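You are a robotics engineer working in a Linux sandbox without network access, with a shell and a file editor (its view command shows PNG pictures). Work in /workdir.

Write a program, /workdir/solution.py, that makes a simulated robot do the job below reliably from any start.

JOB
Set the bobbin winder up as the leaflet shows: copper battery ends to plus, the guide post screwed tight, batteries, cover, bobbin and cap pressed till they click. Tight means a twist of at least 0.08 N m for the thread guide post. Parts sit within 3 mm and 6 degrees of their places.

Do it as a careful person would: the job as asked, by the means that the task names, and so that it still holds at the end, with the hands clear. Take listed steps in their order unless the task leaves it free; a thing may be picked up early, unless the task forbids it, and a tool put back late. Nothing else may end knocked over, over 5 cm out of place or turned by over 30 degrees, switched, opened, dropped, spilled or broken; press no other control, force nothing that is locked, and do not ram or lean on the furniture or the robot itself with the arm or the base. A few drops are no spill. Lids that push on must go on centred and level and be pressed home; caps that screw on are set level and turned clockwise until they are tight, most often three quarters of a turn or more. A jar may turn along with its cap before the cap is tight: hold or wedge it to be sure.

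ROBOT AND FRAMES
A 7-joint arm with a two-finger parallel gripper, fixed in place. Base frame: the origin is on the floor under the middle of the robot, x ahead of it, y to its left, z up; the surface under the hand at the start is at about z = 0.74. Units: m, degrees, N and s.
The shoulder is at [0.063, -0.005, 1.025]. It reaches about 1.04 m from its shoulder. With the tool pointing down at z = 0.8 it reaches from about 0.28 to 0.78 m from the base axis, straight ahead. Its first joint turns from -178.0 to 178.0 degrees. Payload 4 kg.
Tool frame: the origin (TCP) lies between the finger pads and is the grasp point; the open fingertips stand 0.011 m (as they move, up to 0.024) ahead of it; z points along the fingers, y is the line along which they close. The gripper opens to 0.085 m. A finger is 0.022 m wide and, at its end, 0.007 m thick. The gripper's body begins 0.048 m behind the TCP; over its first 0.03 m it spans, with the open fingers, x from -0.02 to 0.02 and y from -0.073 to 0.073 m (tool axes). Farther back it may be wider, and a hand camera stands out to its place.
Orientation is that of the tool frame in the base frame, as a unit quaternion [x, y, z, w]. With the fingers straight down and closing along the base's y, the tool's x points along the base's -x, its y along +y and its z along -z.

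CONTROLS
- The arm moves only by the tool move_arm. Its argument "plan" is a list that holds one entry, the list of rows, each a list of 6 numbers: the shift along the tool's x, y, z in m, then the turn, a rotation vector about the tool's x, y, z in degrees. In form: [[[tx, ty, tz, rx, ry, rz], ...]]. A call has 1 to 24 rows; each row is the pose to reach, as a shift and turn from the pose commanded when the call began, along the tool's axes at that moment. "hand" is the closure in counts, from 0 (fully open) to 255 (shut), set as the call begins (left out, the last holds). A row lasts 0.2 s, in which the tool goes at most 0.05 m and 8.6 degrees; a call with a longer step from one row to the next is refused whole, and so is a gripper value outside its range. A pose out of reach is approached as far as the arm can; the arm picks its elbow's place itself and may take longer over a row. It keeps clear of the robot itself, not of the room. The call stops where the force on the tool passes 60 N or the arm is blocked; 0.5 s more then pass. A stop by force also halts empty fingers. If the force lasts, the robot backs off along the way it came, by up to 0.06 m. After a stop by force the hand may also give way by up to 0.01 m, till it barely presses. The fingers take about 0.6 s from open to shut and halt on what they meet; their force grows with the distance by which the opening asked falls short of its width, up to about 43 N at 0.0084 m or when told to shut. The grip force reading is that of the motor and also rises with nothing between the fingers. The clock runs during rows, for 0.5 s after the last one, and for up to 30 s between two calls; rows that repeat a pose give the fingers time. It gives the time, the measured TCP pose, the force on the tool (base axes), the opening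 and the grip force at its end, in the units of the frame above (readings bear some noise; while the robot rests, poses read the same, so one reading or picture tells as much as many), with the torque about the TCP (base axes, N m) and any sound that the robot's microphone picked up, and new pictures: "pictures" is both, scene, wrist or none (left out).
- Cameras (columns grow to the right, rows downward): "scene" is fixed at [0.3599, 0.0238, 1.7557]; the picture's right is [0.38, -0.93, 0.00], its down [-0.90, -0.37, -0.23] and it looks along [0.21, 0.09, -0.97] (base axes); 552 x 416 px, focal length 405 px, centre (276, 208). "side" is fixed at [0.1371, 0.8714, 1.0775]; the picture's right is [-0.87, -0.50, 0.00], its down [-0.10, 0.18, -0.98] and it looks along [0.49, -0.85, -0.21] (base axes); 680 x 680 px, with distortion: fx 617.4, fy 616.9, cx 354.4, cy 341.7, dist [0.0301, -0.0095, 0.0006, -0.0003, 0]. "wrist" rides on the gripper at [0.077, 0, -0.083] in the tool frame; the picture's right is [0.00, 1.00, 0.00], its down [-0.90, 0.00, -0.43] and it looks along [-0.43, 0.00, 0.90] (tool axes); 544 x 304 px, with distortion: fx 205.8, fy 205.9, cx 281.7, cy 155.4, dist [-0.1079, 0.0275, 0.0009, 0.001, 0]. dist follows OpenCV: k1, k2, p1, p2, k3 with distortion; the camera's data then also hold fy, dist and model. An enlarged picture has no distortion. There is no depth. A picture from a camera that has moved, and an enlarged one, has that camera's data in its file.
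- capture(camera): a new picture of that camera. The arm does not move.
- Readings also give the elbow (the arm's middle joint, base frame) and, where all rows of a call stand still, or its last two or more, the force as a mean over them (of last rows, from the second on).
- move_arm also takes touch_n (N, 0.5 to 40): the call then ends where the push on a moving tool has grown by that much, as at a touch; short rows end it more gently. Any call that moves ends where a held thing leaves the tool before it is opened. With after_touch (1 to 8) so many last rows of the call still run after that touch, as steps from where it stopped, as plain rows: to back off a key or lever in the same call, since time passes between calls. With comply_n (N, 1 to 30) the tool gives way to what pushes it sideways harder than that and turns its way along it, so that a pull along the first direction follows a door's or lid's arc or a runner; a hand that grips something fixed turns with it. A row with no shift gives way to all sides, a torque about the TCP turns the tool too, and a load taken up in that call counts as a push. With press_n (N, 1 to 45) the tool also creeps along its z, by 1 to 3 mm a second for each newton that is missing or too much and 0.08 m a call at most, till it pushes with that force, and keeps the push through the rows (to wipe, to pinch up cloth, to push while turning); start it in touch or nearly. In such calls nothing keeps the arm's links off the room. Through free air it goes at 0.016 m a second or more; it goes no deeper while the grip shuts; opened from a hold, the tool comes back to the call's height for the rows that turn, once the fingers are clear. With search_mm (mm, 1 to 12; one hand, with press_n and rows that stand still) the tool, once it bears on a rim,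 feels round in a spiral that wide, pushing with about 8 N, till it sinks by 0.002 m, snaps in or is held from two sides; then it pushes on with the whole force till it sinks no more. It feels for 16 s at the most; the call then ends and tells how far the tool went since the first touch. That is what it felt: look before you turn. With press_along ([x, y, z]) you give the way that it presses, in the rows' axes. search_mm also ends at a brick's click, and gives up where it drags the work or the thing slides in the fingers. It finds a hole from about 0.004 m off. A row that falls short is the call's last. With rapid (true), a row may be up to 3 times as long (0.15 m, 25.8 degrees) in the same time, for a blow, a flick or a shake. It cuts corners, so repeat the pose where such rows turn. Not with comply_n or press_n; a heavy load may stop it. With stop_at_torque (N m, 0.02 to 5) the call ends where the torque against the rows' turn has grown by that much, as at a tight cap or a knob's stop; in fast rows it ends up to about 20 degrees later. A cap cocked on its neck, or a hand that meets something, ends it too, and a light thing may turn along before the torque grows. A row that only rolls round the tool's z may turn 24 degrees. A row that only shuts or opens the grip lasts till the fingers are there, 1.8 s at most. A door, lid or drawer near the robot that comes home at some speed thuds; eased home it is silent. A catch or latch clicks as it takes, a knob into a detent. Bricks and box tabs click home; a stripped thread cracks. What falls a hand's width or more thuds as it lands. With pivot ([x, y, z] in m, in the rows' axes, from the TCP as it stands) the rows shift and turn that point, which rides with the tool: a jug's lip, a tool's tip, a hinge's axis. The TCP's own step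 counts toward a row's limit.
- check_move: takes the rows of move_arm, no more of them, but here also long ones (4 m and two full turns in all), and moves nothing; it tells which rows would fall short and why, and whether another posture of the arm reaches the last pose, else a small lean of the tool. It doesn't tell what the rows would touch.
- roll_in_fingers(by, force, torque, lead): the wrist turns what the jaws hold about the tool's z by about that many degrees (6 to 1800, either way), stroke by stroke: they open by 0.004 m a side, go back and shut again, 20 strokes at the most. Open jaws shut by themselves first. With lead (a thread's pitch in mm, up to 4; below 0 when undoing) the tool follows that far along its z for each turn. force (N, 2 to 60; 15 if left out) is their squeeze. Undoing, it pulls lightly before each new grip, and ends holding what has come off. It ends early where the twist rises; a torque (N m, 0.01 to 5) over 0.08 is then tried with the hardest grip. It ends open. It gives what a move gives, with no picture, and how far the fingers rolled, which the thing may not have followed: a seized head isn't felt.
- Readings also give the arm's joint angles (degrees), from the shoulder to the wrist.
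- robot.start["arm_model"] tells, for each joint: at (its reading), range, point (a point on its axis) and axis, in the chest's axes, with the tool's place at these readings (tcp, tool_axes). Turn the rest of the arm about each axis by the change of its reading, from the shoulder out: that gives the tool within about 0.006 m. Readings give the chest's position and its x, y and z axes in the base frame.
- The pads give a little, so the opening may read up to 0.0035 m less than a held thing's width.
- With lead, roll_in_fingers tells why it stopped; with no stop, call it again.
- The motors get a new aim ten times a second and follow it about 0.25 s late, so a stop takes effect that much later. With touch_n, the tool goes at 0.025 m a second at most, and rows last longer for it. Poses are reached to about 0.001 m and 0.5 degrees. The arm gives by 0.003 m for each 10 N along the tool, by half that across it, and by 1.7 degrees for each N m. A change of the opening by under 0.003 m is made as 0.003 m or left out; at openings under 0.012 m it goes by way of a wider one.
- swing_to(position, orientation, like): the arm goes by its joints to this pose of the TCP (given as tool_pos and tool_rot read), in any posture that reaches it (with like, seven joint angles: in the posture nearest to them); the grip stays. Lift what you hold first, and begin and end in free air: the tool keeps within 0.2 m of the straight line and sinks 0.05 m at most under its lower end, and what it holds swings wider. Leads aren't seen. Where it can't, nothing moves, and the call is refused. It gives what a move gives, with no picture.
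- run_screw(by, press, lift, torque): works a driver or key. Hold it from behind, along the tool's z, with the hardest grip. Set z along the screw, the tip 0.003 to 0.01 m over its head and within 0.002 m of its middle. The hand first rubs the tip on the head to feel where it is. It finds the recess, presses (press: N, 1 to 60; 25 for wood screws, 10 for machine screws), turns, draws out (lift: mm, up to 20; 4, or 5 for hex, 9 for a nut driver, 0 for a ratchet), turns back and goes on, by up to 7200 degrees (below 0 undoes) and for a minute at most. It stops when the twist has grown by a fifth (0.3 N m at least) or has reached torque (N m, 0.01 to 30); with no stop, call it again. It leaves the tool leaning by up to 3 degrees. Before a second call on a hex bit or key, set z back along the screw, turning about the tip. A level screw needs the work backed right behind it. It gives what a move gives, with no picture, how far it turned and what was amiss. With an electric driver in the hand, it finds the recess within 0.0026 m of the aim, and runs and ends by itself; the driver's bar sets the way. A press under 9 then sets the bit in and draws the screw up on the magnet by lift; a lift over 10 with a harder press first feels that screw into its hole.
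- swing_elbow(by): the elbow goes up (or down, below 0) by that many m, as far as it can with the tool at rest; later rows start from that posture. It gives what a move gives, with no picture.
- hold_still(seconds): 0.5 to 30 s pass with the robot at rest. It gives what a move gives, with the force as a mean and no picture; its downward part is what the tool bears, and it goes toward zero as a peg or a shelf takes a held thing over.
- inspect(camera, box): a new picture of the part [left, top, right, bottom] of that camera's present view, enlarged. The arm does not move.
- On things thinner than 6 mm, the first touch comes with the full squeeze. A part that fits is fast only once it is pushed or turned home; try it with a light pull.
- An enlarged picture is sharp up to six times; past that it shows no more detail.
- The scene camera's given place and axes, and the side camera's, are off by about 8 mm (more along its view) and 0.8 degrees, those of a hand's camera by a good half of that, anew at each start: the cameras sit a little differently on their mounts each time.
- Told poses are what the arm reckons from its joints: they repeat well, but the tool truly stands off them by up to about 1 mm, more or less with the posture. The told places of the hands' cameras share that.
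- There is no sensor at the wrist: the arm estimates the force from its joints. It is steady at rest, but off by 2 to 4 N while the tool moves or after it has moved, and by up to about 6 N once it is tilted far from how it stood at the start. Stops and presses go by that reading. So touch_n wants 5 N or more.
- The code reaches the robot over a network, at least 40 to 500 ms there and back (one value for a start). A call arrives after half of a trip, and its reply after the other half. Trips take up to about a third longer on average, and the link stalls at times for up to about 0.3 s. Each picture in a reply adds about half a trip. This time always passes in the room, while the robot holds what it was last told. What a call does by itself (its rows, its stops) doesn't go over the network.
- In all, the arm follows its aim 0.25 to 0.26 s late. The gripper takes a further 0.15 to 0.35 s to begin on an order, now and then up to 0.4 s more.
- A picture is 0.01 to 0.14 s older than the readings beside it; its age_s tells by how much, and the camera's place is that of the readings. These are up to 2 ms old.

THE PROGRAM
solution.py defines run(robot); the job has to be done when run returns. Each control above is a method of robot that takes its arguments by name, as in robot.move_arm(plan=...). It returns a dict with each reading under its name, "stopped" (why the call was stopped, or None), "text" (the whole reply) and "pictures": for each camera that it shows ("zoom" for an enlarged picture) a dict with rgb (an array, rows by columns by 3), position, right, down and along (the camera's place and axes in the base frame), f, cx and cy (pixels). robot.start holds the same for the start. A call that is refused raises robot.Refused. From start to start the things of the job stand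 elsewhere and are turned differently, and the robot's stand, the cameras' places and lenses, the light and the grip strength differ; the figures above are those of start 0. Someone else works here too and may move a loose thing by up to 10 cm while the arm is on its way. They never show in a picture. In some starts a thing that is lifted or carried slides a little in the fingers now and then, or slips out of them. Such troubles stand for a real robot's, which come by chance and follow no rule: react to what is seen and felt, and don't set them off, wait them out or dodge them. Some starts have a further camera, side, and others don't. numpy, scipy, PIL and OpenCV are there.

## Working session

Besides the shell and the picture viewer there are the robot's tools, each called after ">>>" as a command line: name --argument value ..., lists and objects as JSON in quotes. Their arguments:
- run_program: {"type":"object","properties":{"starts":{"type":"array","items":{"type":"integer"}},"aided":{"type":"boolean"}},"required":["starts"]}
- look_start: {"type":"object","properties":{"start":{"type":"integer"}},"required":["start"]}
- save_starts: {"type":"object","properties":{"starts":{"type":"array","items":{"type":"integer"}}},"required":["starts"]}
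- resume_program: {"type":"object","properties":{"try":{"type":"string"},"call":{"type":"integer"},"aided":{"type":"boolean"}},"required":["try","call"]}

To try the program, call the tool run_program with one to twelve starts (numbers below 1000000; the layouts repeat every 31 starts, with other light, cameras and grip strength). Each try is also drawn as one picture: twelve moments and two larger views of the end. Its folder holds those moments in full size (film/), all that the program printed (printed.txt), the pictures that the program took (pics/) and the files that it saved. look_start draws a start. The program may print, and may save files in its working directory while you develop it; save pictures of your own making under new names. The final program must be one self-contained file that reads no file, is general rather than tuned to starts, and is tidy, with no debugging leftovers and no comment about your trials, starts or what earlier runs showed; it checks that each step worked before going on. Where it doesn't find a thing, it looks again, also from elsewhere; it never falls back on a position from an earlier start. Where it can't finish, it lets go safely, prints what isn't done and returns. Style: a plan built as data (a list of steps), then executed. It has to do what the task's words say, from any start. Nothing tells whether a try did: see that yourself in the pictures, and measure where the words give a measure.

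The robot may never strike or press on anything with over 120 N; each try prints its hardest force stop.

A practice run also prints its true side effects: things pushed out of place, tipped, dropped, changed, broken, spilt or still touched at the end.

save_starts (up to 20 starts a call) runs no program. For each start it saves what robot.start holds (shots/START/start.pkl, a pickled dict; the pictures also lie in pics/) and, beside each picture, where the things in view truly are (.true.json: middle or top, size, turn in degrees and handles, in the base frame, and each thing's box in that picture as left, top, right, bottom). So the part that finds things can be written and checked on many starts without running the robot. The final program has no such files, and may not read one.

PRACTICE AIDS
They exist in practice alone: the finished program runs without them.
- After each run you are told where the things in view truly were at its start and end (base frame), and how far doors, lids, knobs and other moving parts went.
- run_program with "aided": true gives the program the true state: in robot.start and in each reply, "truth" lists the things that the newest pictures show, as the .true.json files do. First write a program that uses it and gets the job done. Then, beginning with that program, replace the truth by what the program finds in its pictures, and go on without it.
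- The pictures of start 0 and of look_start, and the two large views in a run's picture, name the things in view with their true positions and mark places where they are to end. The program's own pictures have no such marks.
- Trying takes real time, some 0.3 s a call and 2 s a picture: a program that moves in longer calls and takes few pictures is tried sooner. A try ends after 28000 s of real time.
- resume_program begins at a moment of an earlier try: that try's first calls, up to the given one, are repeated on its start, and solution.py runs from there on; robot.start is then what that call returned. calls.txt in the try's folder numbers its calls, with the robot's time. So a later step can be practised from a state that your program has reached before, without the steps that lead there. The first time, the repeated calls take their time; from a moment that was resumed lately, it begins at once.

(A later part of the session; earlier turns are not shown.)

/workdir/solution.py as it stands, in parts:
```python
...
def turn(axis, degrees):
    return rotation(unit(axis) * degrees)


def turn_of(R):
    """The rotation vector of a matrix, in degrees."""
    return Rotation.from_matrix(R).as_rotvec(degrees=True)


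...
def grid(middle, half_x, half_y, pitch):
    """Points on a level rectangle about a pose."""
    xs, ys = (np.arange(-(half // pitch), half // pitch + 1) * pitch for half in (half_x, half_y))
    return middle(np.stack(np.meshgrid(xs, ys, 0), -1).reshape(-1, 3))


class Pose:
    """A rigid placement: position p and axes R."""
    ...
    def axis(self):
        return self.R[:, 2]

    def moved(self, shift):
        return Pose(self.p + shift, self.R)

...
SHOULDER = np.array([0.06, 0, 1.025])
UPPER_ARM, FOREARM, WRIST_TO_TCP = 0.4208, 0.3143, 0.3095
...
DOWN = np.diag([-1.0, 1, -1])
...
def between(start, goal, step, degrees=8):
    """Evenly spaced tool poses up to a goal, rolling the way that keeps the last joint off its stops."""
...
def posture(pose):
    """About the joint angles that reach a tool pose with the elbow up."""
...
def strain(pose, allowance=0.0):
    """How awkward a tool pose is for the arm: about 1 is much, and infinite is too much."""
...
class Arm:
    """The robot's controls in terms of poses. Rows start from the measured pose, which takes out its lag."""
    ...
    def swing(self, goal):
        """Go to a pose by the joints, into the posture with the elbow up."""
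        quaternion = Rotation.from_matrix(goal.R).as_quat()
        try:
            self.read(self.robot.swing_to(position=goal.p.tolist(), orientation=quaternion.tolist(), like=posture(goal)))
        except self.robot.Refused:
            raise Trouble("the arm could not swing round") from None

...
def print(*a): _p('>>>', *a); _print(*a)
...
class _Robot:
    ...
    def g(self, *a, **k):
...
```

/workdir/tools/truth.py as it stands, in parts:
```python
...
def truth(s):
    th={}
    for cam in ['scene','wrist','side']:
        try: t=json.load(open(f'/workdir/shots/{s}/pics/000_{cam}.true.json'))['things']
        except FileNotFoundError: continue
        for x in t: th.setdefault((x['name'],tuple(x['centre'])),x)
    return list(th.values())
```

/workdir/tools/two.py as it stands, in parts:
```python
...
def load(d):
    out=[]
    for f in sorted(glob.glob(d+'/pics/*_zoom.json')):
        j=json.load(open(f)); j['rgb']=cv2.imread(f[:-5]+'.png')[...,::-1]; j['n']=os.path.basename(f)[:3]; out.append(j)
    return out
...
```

```bash
cd /workdir; tail -22 runs/020_start79/dev.txt | cut -c1-220; echo; grep -n -B3 -A2 '>>>' runs/020_start76/dev.txt | cut -c1-200
```

```text
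177#148 check_hold 0.80 d(2.4 0.1 -0.8) -2.8 w55.7 
177#149 confirm winder True 0.68 (0.1 -0.7 0.0) -0.1 
177#149 line_up (421 521 805) t3 r6 q(53 55 -5 56 4 69 3) 
183#152 feel 6N touch home(0.3 0.2 3.4) 
186#153 feel 14N touch home(0.4 0.8 1.0) SNAP 
193#159 height_over_seat cover 0.77 True off(0.3 0.2 1.0) err(-0.4 -0.0 0.5) tt0 
198#163 recognise post 0.80 (213 276 751) t90 az-176 err(-0.4 -0.3 -0.2) tt90 
198#163 way_for post via mat (189 274 763) t60 r-61 slant30 w22/33 
207#165 !! move_arm ['out of reach, approached as far as the arm can: row 10 (row 10: the arm would meet the rob'] w 0.0323 q (113 44 -0 137 70 52 -173)
208#166 !! move_arm ['out of reach, approached as far as the arm can: row 1 (row 1: the arm would meet the robot'] w 0.0323 q (112 41 -3 138 68 54 -171)
208#166 >>> screw the guide post tight: the arm could not swing round
215#169 raise_elbow True 2.3s q(19 42 -76 121 44 62 -58) to q(42 22 -34 121 15 47 -25) 
218#172 raise_elbow True 1.4s q(28 22 -32 121 16 47 -9) to q(38 20 -19 121 9 46 -2) 
218#173 recognise post 0.77 (213 276 751) t90 az-176 err(-0.4 -0.3 -0.2) tt90 
218#173 way_for post via mat (189 274 763) t60 r-61 slant30 w22/33 
228#175 !! move_arm ['out of reach, approached as far as the arm can: row 12 (row 12: the arm would meet the rob'] w 0.0323 q (115 41 -1 138 68 56 -175)
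228#176 !! move_arm ['out of reach, approached as far as the arm can: row 1 (row 1: the arm would meet the robot'] w 0.0323 q (115 42 -1 138 68 56 -175)
228#176 >>> screw the guide post tight: the arm could not swing round
229#177 !! move_arm ['out of reach, approached as far as the arm can: row 1 (row 1: the arm would meet the robot'] w 0.0323 q (115 42 -1 138 68 56 -175)
229#177 >>> Stopped: a pose was out of reach.
229#177 >>> Not done: screw the guide post tight; press the bobbin on its spindle; put the spool on its pin; press the cap on
229#177 cpu 30

40-153#114 confirm cover True 0.76 (-0.1 0.0 0.1) 0.1 
41-160#119 pick 0.81 d(0.5 1.0 -0.1) -1.3 w55.3 
42-161#120 !! move_arm ['stopped in row 4: the held thing left the tool; the commanded pose is now the measured one'] w 0.0329 q (14 45 -17 81 14 57 52)
43:161#120 >>> press the cover on: the part has slipped out of the fingers
44-165#124 seek cover 96 (607 237 762) t0 az82 err(0.9 0.8 0.7) tt0 
45-170#128 recognise cover 0.77 (607 237 762) t0 az82 err(1.4 0.7 1.1) tt0 
--
58-214#158 confirm post True 0.87 (-0.1 0.7 -0.0) 0.1 
59-220#163 pick 0.70 d(1.1 -0.3 -1.4) 2.9 w22.0 
60-224#164 !! move_arm ['stopped in row 18: the held thing left the tool; the commanded pose is now the measured on'] w 0.0 q (-40 58 -34 98 -34 42 96)
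61:224#164 >>> screw the guide post tight: the part has slipped out of the fingers
62-229#168 seek post 82 (546 121 761) t90 az-1 err(0.7 0.4 0.7) tt90 
63-236#172 recognise post 0.77 (546 121 761) t90 az-1 err(0.5 0.5 0.7) tt90 
--
72-269#194 confirm post True 0.79 (-0.2 0.0 -0.0) -4.3 
73-275#199 pick 0.76 d(-0.2 0.5 -0.1) -3.4 w22.0 
74-278#200 !! move_arm ['stopped in row 13: the held thing left the tool; the commanded pose is now the measured on'] w 0.0 q (46 41 16 84 -13 57 3)
75:278#200 >>> screw the guide post tight: the part has slipped out of the fingers
76-282#204 seek post 80 (503 292 796) t0 az-1 err(0.8 0.2 1.1) tt0 
77-288#208 recognise post 0.62 (503 293 796) t0 az22 err(0.8 0.6 0.9) tt0 
--
100-467#280 confirm spool True 0.89 (-0.2 0.1 -0.0) 0.8 
101-474#285 pick 0.93 d(0.3 0.7 0.1) -0.1 w31.5 
102-476#286 !! move_arm ['stopped in row 5: the held thing left the tool; the commanded pose is now the measured one'] w 0.0161 q (41 39 4 82 -3 59 1)
103:476#286 >>> put the spool on its pin: the part has slipped out of the fingers
104-479#290 seek spool 71 (367 330 757) t90 az140 err(0.4 0.1 1.7) tt90 
105-485#294 recognise spool 0.79 (368 330 756) t90 az140 err(1.0 0.4 1.4) tt90 
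--
130-570#356 feel 14N touch home(-0.1 0.4 2.7) 
131-575#357 feel 24N touch home(0.5 1.2 -1.5) SNAP 
132-581#363 height_over_seat cap 0.92 True off(-0.2 -0.1 1.2) err(0.6 0.3 1.1) tt0 
133:583#364 >>> All steps are done.
134-583#364 cpu 52
```

View /workdir/runs/020_start79/film.png

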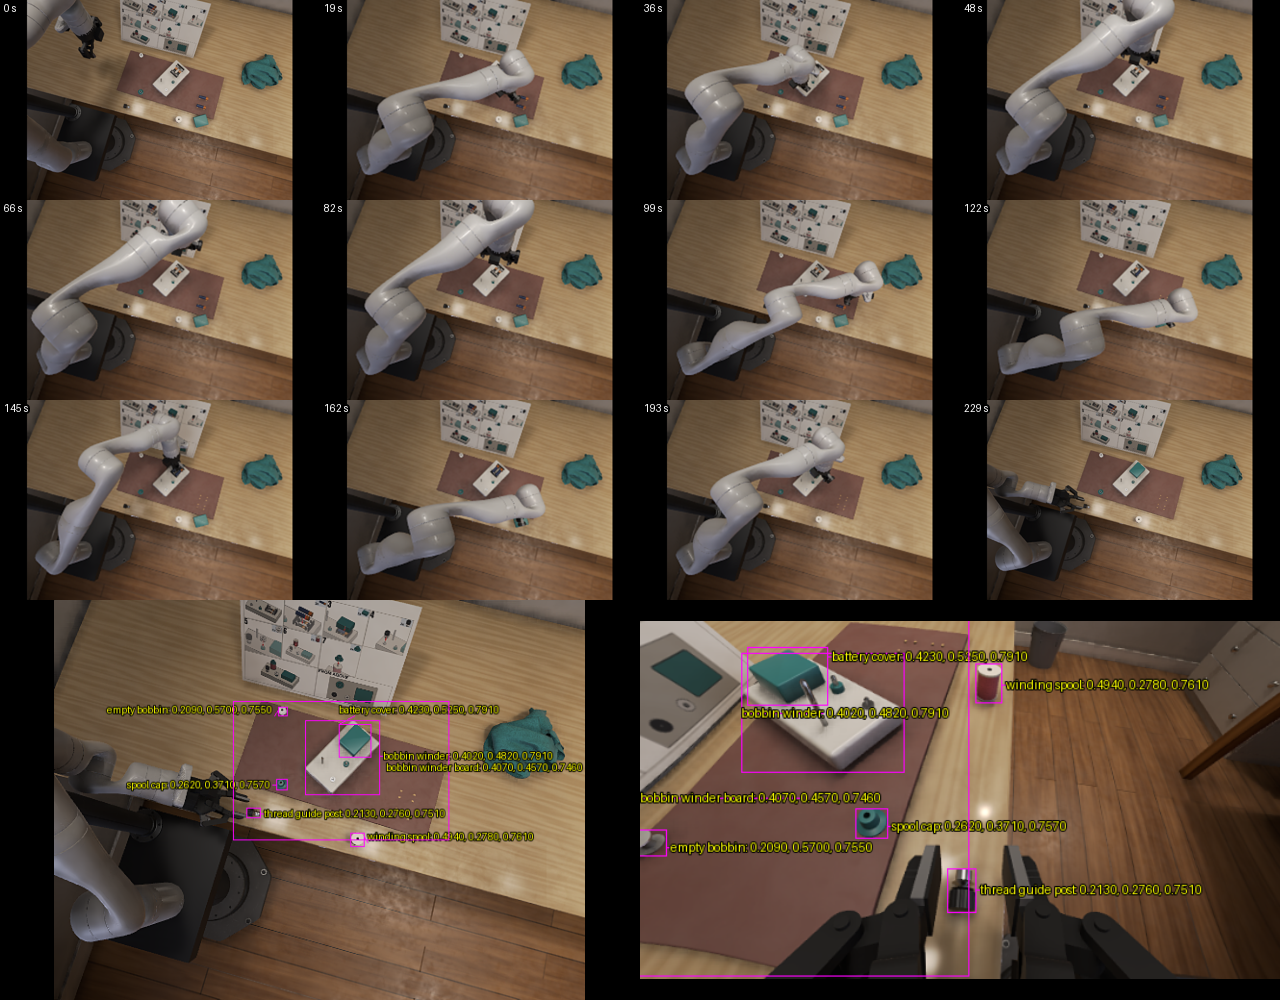

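```bash
cd /workdir; cat tools/truth.py | head -30; cat tools/lay.py | head -30; sed -n '165,177p' runs/020_start79/calls.txt | cut -c1-200; grep -h "check_move" -r exp/*.py | head -5
```

```text
import json
def truth(s):
    th={}
    for cam in ['scene','wrist','side']:
        try: t=json.load(open(f'/workdir/shots/{s}/pics/000_{cam}.true.json'))['things']
        except FileNotFoundError: continue
        for x in t: th.setdefault((x['name'],tuple(x['centre'])),x)
    return list(th.values())
import sys; sys.path.insert(0,'tools')
from truth import truth
import numpy as np, pickle, json
names=set()
for s in range(31):
    T=truth(s); st=pickle.load(open(f'shots/{s}/start.pkl','rb')); c=st['pictures']['scene']
    p=np.array(c['position']); a=np.array(c['along']); hit=p+a*(0.75-p[2])/a[2]
    g={}
    for t in T: g.setdefault(t['name'],[]).append(t); names.add(t['name'])
    f=lambda n:' '.join('(%.2f,%.2f,%s,t%s)'%(*t['centre'][:2],int(t.get('yaw',999)),t.get('tilt')) for t in g.get(n,[]))
    print(s,'hit %.2f %.2f'%tuple(hit[:2]),'tool',np.round(st['tool_pos'],2),'mat',f('bobbin winder board'),'W',f('bobbin winder'),'L',f('leaflet'),f('instruction leaflet'))
    print('      cov',f('battery cover'),'post',f('thread guide post'),'bob',f('empty bobbin'),'sp',f('winding spool'),'cap',f('spool cap'))
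print(names)
165 207.2 s move_arm
166 208.0 s move_arm
167 210.2 s move_arm
168 213.1 s move_arm
169 215.4 s swing_elbow
170 215.5 s inspect
171 216.9 s move_arm
172 218.3 s swing_elbow
173 218.4 s inspect
174 222.1 s move_arm
175 227.7 s move_arm
176 228.5 s move_arm
177 229.3 s move_arm
        r=robot.check_move(plan=[rows]); print({k:v for k,v in r.items() if k!='pictures'})
```

```bash
cd /workdir; cat > /tmp/l.py <<'E'
import sys; sys.path.insert(0,'tools')
from truth import truth
import numpy as np
for s in range(31):
    T=truth(s); g={}
    for t in T: g.setdefault(t['name'],[]).append(t)
    f=lambda n:' '.join('%.2f/%d'%(np.hypot(*t['centre'][:2]),np.degrees(np.arctan2(t['centre'][1],t['centre'][0]))) for t in g.get(n,[])[:1])
    print(s,'mat',f('bobbin winder board'),'W',f('bobbin winder'),'cov',f('battery cover'),'post',f('thread guide post'),'bob',f('empty bobbin'),'sp',f('winding spool'),'cap',f('spool cap'))
E
python3 /tmp/l.py
cat > exp/reach.py <<'E'

import pickle
def run(robot):
    arm = Arm(robot); rng = np.random.default_rng(1); out = []
    arm.swing(Pose((0.45, 0.1, 1.05), DOWN @ turn(Z, 180)))
    while len(out) < 1200:
        r, h = rng.uniform(0.22, 0.56), rng.uniform(-45, 85)
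        p = turn(Z, h) @ X * r + Z * rng.uniform(0.76, 0.86)
        tilt, az, roll = rng.uniform(0, 70), rng.uniform(0, 360), rng.uniform(-180, 180)
        pose = Pose(p, turn(turn(Z, az) @ X, tilt) @ turn(Z, roll) @ DOWN)
        if strain(pose, 1) == np.inf: continue
        poses = between(arm.pose, pose.moved(0.12 * Z), 0.06, 15) + between(pose.moved(0.12 * Z), pose, 0.06)
        rows = [np.r_[s.p, turn_of(s.R)].tolist() for s in (arm.pose.inv @ q for q in poses)]
        try: t = robot.check_move(plan=[rows])['text']
        except robot.Refused as e: t = 'REFUSED ' + str(e)
        out.append((pose.p, pose.R, len(rows), t))
    pickle.dump(out, open('reach.pkl', 'wb'))
    for o in out[:6]: print(o[2], o[3][:300])
E
cat src/*.py exp/reach.py > solution.py
```

```text
0 mat 0.65/10 W 0.66/8 cov 0.48/0 post 0.56/21 bob 0.84/19 sp 0.58/34 cap 0.51/16
1 mat  W 0.69/14 cov 0.54/0 post 0.55/13 bob 0.62/31 sp 0.88/20 cap 0.61/21
2 mat  W 0.64/24 cov 0.39/13 post 0.62/47 bob 0.55/34 sp 0.83/38 cap 0.72/55
3 mat 0.59/6 W 0.56/8 cov 0.46/-15 post 0.55/26 bob 0.77/20 sp 0.66/35 cap 0.74/10
4 mat 0.60/11 W 0.55/8 cov 0.68/-4 post 0.72/6 bob 0.75/24 sp 0.79/32 cap 0.58/18
5 mat 0.62/18 W 0.60/19 cov 0.68/3 post 0.76/18 bob 0.49/13 sp 0.61/40 cap 0.46/20
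6 mat 0.61/16 W 0.61/12 cov 0.57/26 post 0.51/29 bob 0.45/15 sp 0.82/36 cap 0.75/18
7 mat  W 0.71/13 cov 0.49/-4 post 0.76/24 bob 0.55/30 sp 0.90/26 cap 0.58/16
8 mat 0.60/7 W 0.64/2 cov 0.48/-2 post 0.71/12 bob 0.48/21 sp 0.53/36 cap 0.61/13
9 mat 0.66/11 W 0.68/10 cov 0.63/-14 post 0.49/5 bob 0.66/34 sp 0.82/21 cap 0.84/33
10 mat 0.65/17 W 0.63/18 cov 0.51/13 post 0.79/27 bob 0.68/39 sp 0.71/4 cap 0.84/22
11 mat 0.65/11 W 0.70/12 cov 0.49/0 post 0.84/31 bob 0.61/33 sp 0.59/29 cap 0.56/17
12 mat 0.67/15 W 0.68/15 cov 0.70/1 post 0.57/36 bob 0.70/26 sp 0.69/34 cap 0.54/24
13 mat 0.60/13 W 0.55/12 cov 0.72/-6 post 0.65/4 bob 0.69/22 sp 0.68/10 cap 0.76/30
14 mat 0.59/25 W 0.57/26 cov 0.68/21 post 0.37/9 bob 0.75/27 sp 0.54/45 cap 0.69/34
15 mat  W 0.61/17 cov 0.69/-2 post 0.44/33 bob 0.76/31 sp 0.78/34 cap 0.58/47
16 mat  W 0.66/16 cov 0.60/-9 post 0.62/45 bob 0.67/25 sp 0.67/2 cap 0.45/18
17 mat 0.61/48 W 0.63/50 cov 0.68/26 post 0.35/52 bob 0.61/69 sp 0.57/29 cap 0.45/54
18 mat 0.64/5 W 0.59/5 cov 0.73/-4 post 0.53/-11 bob 0.73/1 sp 0.50/15 cap 0.63/23
19 mat  W 0.66/12 cov 0.48/7 post 0.70/34 bob 0.84/32 sp 0.69/0 cap 0.72/38
20 mat 0.58/22 W 0.50/18 cov 0.39/-3 post 0.74/32 bob 0.69/28 sp 0.75/24 cap 0.55/36
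21 mat 0.69/8 W 0.72/8 cov 0.75/-12 post 0.72/-1 bob 0.82/17 sp 0.53/11 cap 0.72/38
22 mat  W 0.67/5 cov 0.52/-4 post 0.69/31 bob 0.54/14 sp 0.58/10 cap 0.79/12
23 mat  W 0.70/7 cov 0.82/18 post 0.56/15 bob 0.75/19 sp 0.75/36 cap 0.76/25
24 mat 0.66/11 W 0.67/6 cov 0.77/-7 post 0.47/2 bob 0.76/22 sp 0.51/18 cap 0.88/32
25 mat 0.64/6 W 0.62/6 cov 0.72/-15 post 0.72/12 bob 0.79/2 sp 0.48/-3 cap 0.72/17
26 mat 0.68/12 W 0.64/16 cov 0.77/-7 post 0.68/38 bob 0.52/20 sp 0.76/13 cap 0.63/40
27 mat 0.62/13 W 0.64/15 cov 0.62/-12 post 0.66/2 bob 0.79/28 sp 0.55/37 cap 0.49/27
28 mat 0.61/15 W 0.59/16 cov 0.67/-4 post 0.69/4 bob 0.74/15 sp 0.69/19 cap 0.51/19
29 mat  W 0.75/12 cov 0.54/-8 post 0.63/30 bob 0.66/35 sp 0.58/21 cap 0.84/21
30 mat 0.67/19 W 0.73/18 cov 0.72/-2 post 0.63/31 bob 0.61/26 sp 0.71/36 cap 0.64/39
```

>>> run_program --starts '[79]' --aided true

```text
start 79: the program ran to its end; ended at 126 s after 1201 calls; force stops 0; side effects: none; picture: runs/021_start79/film.png
truly, at the start (base frame, m): bobbin winder middle [0.402, 0.482, 0.791], turned 62.0 degrees; winding spool middle [0.494, 0.278, 0.761], turned -13.0 degrees; battery middle [0.594, 0.376, 0.756], turned -2.0 degrees; battery middle [0.596, 0.426, 0.756], turned -2.0 degrees; battery cover middle [0.607, 0.302, 0.757], turned 30.0 degrees; thread guide post middle [0.213, 0.276, 0.751], turned 4.0 degrees; empty bobbin middle [0.209, 0.57, 0.755], turned 28.0 degrees; spool cap middle [0.262, 0.371, 0.757], turned 29.0 degrees; bobbin winder leaflet middle [0.281, 0.729, 0.873], turned 0.0 degrees; bobbin winder board middle [0.407, 0.457, 0.746], turned -2.0 degrees
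truly, at the end (base frame, m): bobbin winder middle [0.402, 0.482, 0.791], turned 62.0 degrees; winding spool middle [0.494, 0.278, 0.761], turned -13.0 degrees; battery middle [0.594, 0.376, 0.756], turned -2.0 degrees; battery middle [0.596, 0.426, 0.756], turned -2.0 degrees; battery cover middle [0.607, 0.302, 0.757], turned 30.0 degrees; thread guide post middle [0.213, 0.276, 0.751], turned 4.0 degrees; empty bobbin middle [0.209, 0.57, 0.755], turned 28.0 degrees; spool cap middle [0.262, 0.371, 0.757], turned 29.0 degrees
15 every row is in reach
14 every row is in reach
9 every row is in reach
10 every row is in reach
11 every row is in reach
18 every row is in reach
```

```bash
cd /workdir; cat > /tmp/r.py <<'E'
import pickle,re,collections,numpy as np,sys
sys.path.insert(0,'/workdir')
from solution import *
out=pickle.load(open('runs/021_start79/reach.pkl','rb'))
c=collections.Counter(); rows=[]
for p,R,n,t in out:
    key=re.sub(r'[-\d.]+','N',t)
    key=' | '.join(sorted(set(re.findall(r'row N: ([^;)]*)',key)))) or key[:80]
    c[key]+=1
    pose=Pose(p,R); w=p-WRIST_TO_TCP*pose.axis
    rows.append((key,w,strain(pose),pose,n,t))
for k,v in c.most_common(12): print(v,k[:200])
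import matplotlib; matplotlib.use('Agg'); import matplotlib.pyplot as plt
f,a=plt.subplots(1,2,figsize=(14,7))
for key,w,s,pose,n,t in rows:
    col='g' if 'every' in key else 'r' if 'meet' in t else 'b'
    a[0].plot(w[0],w[1],col+('.' if s<np.inf else '+')); a[1].plot(np.linalg.norm(w-SHOULDER),w[2],col+('.' if s<np.inf else '+'))
a[0].axis('equal'); a[0].grid(); a[1].grid(); plt.tight_layout(); plt.savefig('v/a.png',dpi=70)
for key,w,s,pose,n,t in rows:
    if 'every' not in key and s<np.inf: print(np.round(w,2),round(np.linalg.norm(w-SHOULDER),2),np.round(posture(pose)),n,t[:110])
E
python3 /tmp/r.py | head -50
```

```text
1125 every row is in reach
54 the arm would meet the robot's body
18 joint N at its end (N is at the shoulder
3 joint N, N at its end (N is at the shoulderTraceback (most recent call last):
  File "/tmp/r.py", line 13, in <module>
    import matplotlib; matplotlib.use('Agg'); import matplotlib.pyplot as plt
    ^^^^^^^^^^^^^^^^^
ModuleNotFoundError: No module named 'matplotlib'
```

View /workdir/v/a.png

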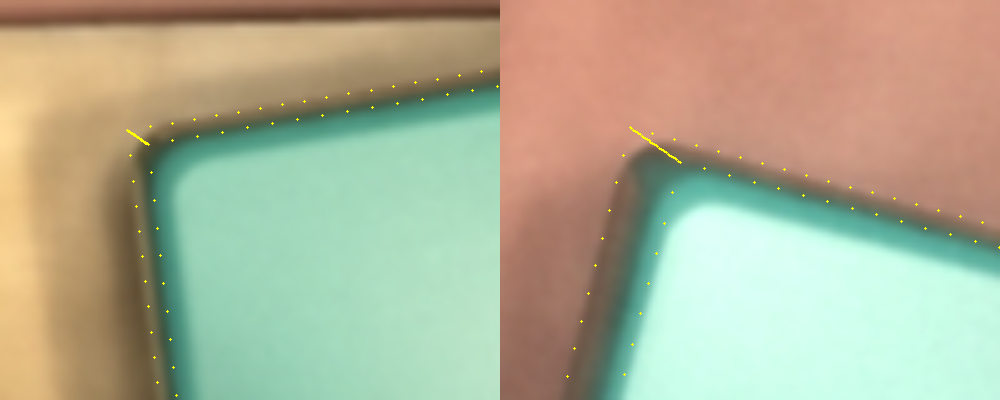

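```bash
cd /workdir; python3 - <<'E'
import pickle,re,collections,numpy as np,sys
sys.path.insert(0,'/workdir')
from solution import *
out=pickle.load(open('runs/021_start79/reach.pkl','rb'))
im=np.full((700,1400,3),255,np.uint8)
for p,R,n,t in out:
    pose=Pose(p,R); w=p-WRIST_TO_TCP*pose.axis; s=strain(pose)
    col=(0,160,0) if 'every' in t else (0,0,255) if 'meet' in t else (255,0,0)
    cv2.circle(im,(int(350-w[1]*500+100),int(500-w[0]*600)),3,col,-1 if s<np.inf else 1)
    cv2.circle(im,(int(700+np.linalg.norm(w-SHOULDER)*900),int(400-(w[2]-1)*1800)),3,col,-1 if s<np.inf else 1)
    if 'every' not in t and s<np.inf: print(np.round(w,2),round(np.linalg.norm(w-SHOULDER),2),np.round(posture(pose)).astype(int),n,re.sub('row \d+: ','',t)[-50:])
cv2.circle(im,(450,500),6,(0,0,0),-1)
cv2.imwrite('v/a.png',im)
E
```

```text
[-0.    0.49  1.  ] 0.49 [ 97  54   0  97   0  83 126] 21  another posture of the arm reaches the last pose)
[-0.06  0.56  1.04] 0.57 [102  55   0  80   0  68 128] 18  another posture of the arm reaches the last pose)
[-0.05  0.57  1.01] 0.58 [ 101   60    0   76    0   79 -143] 12  another posture of the arm reaches the last pose)
[0.18 0.55 1.  ] 0.56 [ 78  59   0  82   0  77 139] 17  another posture of the arm reaches the last pose)
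[0.17 0.29 1.02] 0.31 [  70   44    0  132    0   36 -140] 12  another posture of the arm reaches the last pose)
[0.07 0.47 1.12] 0.48 [ 89  38   0 100   0  44  94] 17  another posture of the arm reaches the last pose)
[0.09 0.42 0.97] 0.42 [ 87  54   0 111   0  67 138] 19  another posture of the arm reaches the last pose)
[-0.07  0.32  0.94] 0.35 [112  56   0 125   0  26 134] 18  another posture of the arm reaches the last pose)
[0.23 0.24 1.11] 0.31 [ 54  26   0 133   0  22 130] 16  another posture of the arm reaches the last pose)
[0.13 0.35 1.15] 0.38 [ 78  26   0 120   0  40 119] 17  another posture of the arm reaches the last pose)
[0.04 0.45 1.1 ] 0.46 [ 92  39   0 105   0  41 141] 20  another posture of the arm reaches the last pose)
[0.04 0.37 1.05] 0.37 [ 93  40   0 121   0   6 134] 19  another posture of the arm reaches the last pose)
[-0.06  0.32  1.01] 0.34 [ 110   46    0  128    0   44 -107] 9  another posture of the arm reaches the last pose)
[-0.01  0.49  1.15] 0.51 [ 98  39   0  93   0  47 118] 19  another posture of the arm reaches the last pose)
[0.15 0.37 1.11] 0.39 [ 76  31   0 119   0  45 114] 17  another posture of the arm reaches the last pose)
[0.03 0.42 1.12] 0.43 [ 94  34   0 110   0  58 144] 20  another posture of the arm reaches the last pose)
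[0.2  0.53 1.02] 0.55 [ 75  55   0  85   0  90 119] 18  another posture of the arm reaches the last pose)
[0.18 0.37 1.13] 0.4 [ 71  30   0 116   0  14 119] 18  another posture of the arm reaches the last pose)
[0.2  0.4  1.08] 0.43 [ 70  38   0 111   0  61 106] 18  another posture of the arm reaches the last pose)
[-0.14  0.3   0.9 ] 0.38 [124  63   0 120   0 -27  20] 13  another posture of the arm reaches the last pose)
[0.05 0.58 1.01] 0.58 [ 91  60   0  76   0  74 141] 18  another posture of the arm reaches the last pose)
[-0.12  0.28  1.01] 0.33 [ 123   45    0  129    0   34 -105] 11  another posture of the arm reaches the last pose)
[0.2  0.33 1.07] 0.36 [ 67  36   0 123   0  21 117] 17  another posture of the arm reaches the last pose)
[-0.11  0.24  1.01] 0.3 [125  44   0 135   0   5  65] 15  another posture of the arm reaches the last pose)
[-0.05  0.37  1.02] 0.39 [106  45   0 119   0  49  85] 18  another posture of the arm reaches the last pose)
[0.09 0.42 1.05] 0.42 [ 86  42   0 112   0  56 138] 17  another posture of the arm reaches the last pose)
[0.03 0.43 1.12] 0.44 [ 94  35   0 109   0  37 122] 19  another posture of the arm reaches the last pose)
[-0.03  0.54  0.99] 0.55 [ 99  59   0  85   0  83 125] 18  another posture of the arm reaches the last pose)
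[-0.04  0.5   0.95] 0.51 [102  61   0  92   0  90 145] 21  another posture of the arm reaches the last pose)
[0.4  0.44 1.02] 0.55 [ 53  56   0  84   0  64 120] 18  another posture of the arm reaches the last pose)
[0.18 0.42 1.16] 0.46 [ 74  30   0 105   0  46 111] 16  another posture of the arm reaches the last pose)
[-0.24  0.2   0.99] 0.36 [146  48   0 124   0  62 -33] 11 y [-2.0, -12.0, -9.0] degrees about the base axes)
[0.23 0.26 1.1 ] 0.32 [ 56  28   0 132   0  45 118] 19  another posture of the arm reaches the last pose)
[-0.01  0.44  1.  ] 0.45 [  99   52    0  106    0   54 -128] 10  another posture of the arm reaches the last pose)
[-0.18  0.29  0.96] 0.38 [130  54   0 120   0  51  71] 17 by [-9.0, 4.0, -12.0] degrees about the base axes)
[-0.2   0.4   0.89] 0.5 [ 123   66    0   96    0   63 -114] 12  another posture of the arm reaches the last pose)
[-0.08  0.41  0.95] 0.44 [ 109   57    0  107    0   60 -119] 10  another posture of the arm reaches the last pose)
[-0.07  0.46  1.  ] 0.47 [106  52   0 101   0  87 122] 20  another posture of the arm reaches the last pose)
[-0.14  0.27  0.96] 0.35 [127  53   0 126   0  47 -88] 10  another posture of the arm reaches the last pose)
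[0.02 0.54 0.97] 0.55 [ 94  61   0  84   0  93 111] 18  another posture of the arm reaches the last pose)
[0.12 0.48 0.91] 0.5 [ 83  64   0  96   0  83 126] 20  by [5.0, 6.0, -13.0] degrees about the base axes)
[-0.02  0.35  1.  ] 0.36 [103  47   0 124   0  15 -87] 10  another posture of the arm reaches the last pose)
[0.2  0.51 1.15] 0.54 [ 74  41   0  86   0  71 124] 17  another posture of the arm reaches the last pose)
[0.26 0.52 1.05] 0.56 [ 69  54   0  81   0  95 138] 19  another posture of the arm reaches the last pose)
[0.16 0.47 1.08] 0.48 [ 79  44   0  99   0  52 139] 19  another posture of the arm reaches the last pose)<stdin>:11: SyntaxWarning: invalid escape sequence '\d'
```

View /workdir/v/a.png

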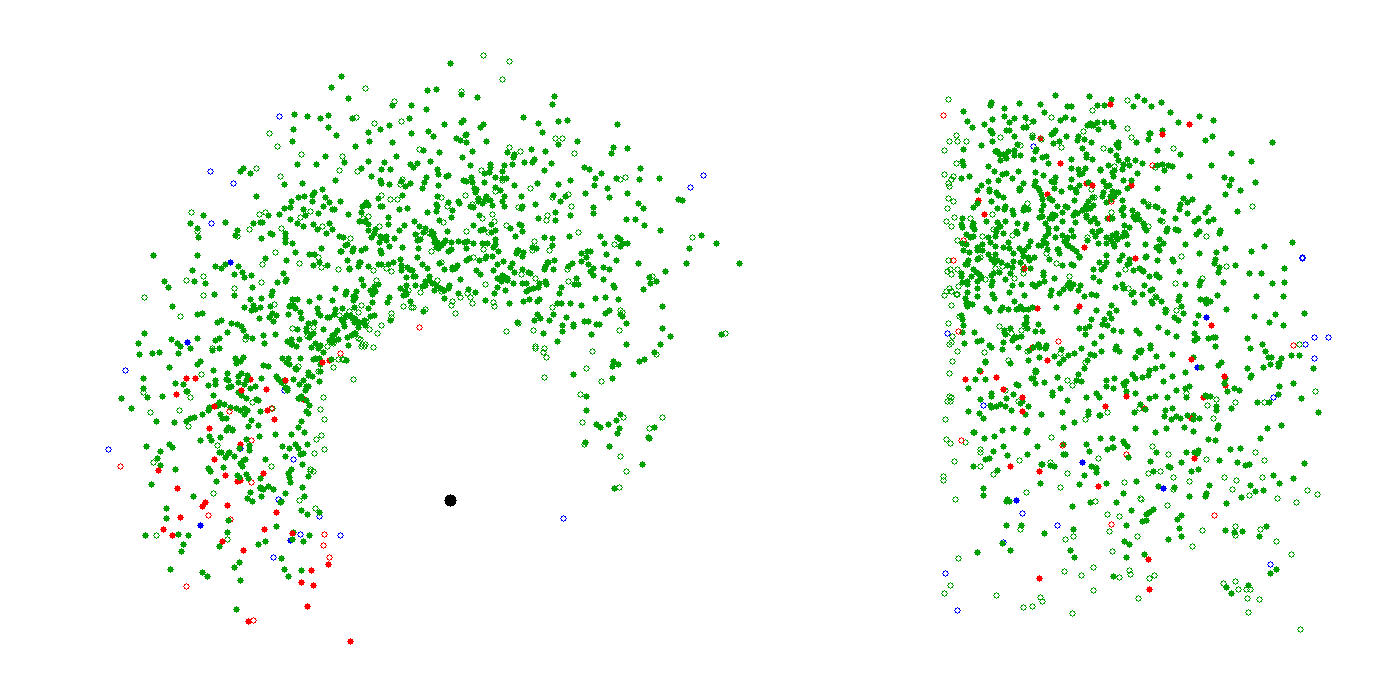

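```bash
cd /workdir; grep -h " screw \(True\|False\)" runs/01[689]*/dev.txt runs/020*/dev.txt | cut -c1-120; echo; grep -h "height_over_seat" runs/01[89]*/dev.txt runs/020*/dev.txt | awk '{print $3, $4, $8}' | tr -d ')' | sort | awk '{a[$1]=a[$1]" "$2"/"$3} END{for(k in a) print k, a[k]}'; grep -rh "the twist" runs/*/printed.txt runs/*/calls.txt | sort | uniq -c | sort -rn | head -8 | cut -c1-400
```

```text
416#184 screw True n8 140:2.6 140:2.1 .. 140:0.0 140:0.5 
383#202 screw True n8 140:3.7 140:3.6 .. 140:1.3 140:1.3 
411#184 screw True n8 140:1.8 140:1.6 .. 140:-0.8 140:-0.4 
439#201 screw True n8 140:2.3 140:1.5 .. 140:-0.5 140:-0.4 
820#381 screw True n9 130:3.5 130:3.4 .. 130:2.6 130:2.8 
416#189 screw True n8 140:3.1 140:2.6 .. 140:1.2 140:0.9 
362#205 screw True n8 140:2.3 140:2.1 .. 140:0.1 140:-0.1 
529#338 screw True n8 140:2.1 140:2.1 .. 140:1.7 140:1.3 
543#298 screw True n36 30:2.8 30:2.8 .. 30:1.2 30:1.7 
452#216 screw True n8 140:1.5 140:1.7 .. 140:0.5 140:0.7 
612#239 screw True n37 30:3.6 30:3.6 .. 30:4.0 30:4.2 
618#267 screw True n36 30:3.6 30:3.8 .. 30:2.0 30:2.2 
358#181 screw True n8 140:3.2 140:2.3 .. 140:1.0 140:1.0 
444#259 screw True n8 140:2.4 140:1.7 .. 140:-0.9 140:-0.8 
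358#186 screw True n10 120:4.4 120:4.1 .. 120:2.4 120:2.3 
360#198 screw True n8 140:2.4 140:2.3 .. 140:0.7 140:0.7 
418#240 screw True n9 130:3.0 130:2.9 .. 130:0.3 130:0.2 
379#182 screw True n8 140:2.7 140:2.0 .. 140:-0.5 140:-0.4 
374#216 screw True n8 140:3.2 140:2.5 .. 140:0.6 140:0.6 

battery  0.67/0.0 0.69/-0.4 0.70/-0.2 0.70/-0.6 0.71/0.2 0.72/-0.1 0.73/-0.1 0.73/-0.2 0.73/-0.6 0.73/0.2 0.74/-0.1 0.74/-0.3 0.74/-0.6 0.75/0.1 0.76/-0.7 0.76/0.1 0.77/-0.2 0.77/-0.3 0.77/0.0 0.78/-0.3 0.79/-0.3 0.79/-0.6 0.79/0.1 0.81/-0.4 0.81/-0.4 0.81/-0.4 0.83/-0.2 0.83/0.5
cap  0.87/0.3 0.88/0.8 0.89/2.3 0.92/0.8 0.92/1.2 0.93/0.3 0.93/0.9 0.94/0.8 0.94/0.8 0.94/1.2 0.95/0.3 0.95/1.0 0.98/0.7
bobbin  0.50/1.2 0.57/0.9 0.60/0.4 0.65/1.2 0.66/0.3 0.67/1.2 0.68/0.7 0.69/0.9 0.72/1.0 0.74/1.1 0.76/0.4 0.82/0.9 0.84/0.7
spool  0.36/2.1 0.38/1.7 0.39/0.8 0.40/2.5 0.42/0.6 0.43/0.7 0.46/0.3 0.46/0.6 0.46/0.9 0.47/-0.0 0.48/1.0 0.52/0.6 0.52/0.8
post  0.75/-0.3 0.75/-0.3 0.76/0.3 0.77/-0.7 0.78/-0.4 0.80/-0.5 0.81/-0.3 0.82/-0.7 0.83/-0.4 0.83/-0.8 0.84/0.0 0.85/-0.0 0.86/-0.1
cover  0.68/1.3 0.70/0.8 0.72/0.6 0.72/1.1 0.73/1.1 0.74/1.2 0.74/1.3 0.74/1.4 0.75/1.1 0.76/0.7 0.76/1.2 0.77/1.0 0.78/0.5 0.79/1.0
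      1 stopped: the twist at the wrist rose to the torque asked for
      1 roll t 277.1 p [679.9  34.6 828.5] F [-0.4, -1.0, -1.2] T [-0.03, 0.03, -0.11] w 0.0321 g 0.0 ['fingers rolled: 322.0', 'strokes: 4', 'stopped: the twist at the wrist rose to the torque asked for']
```

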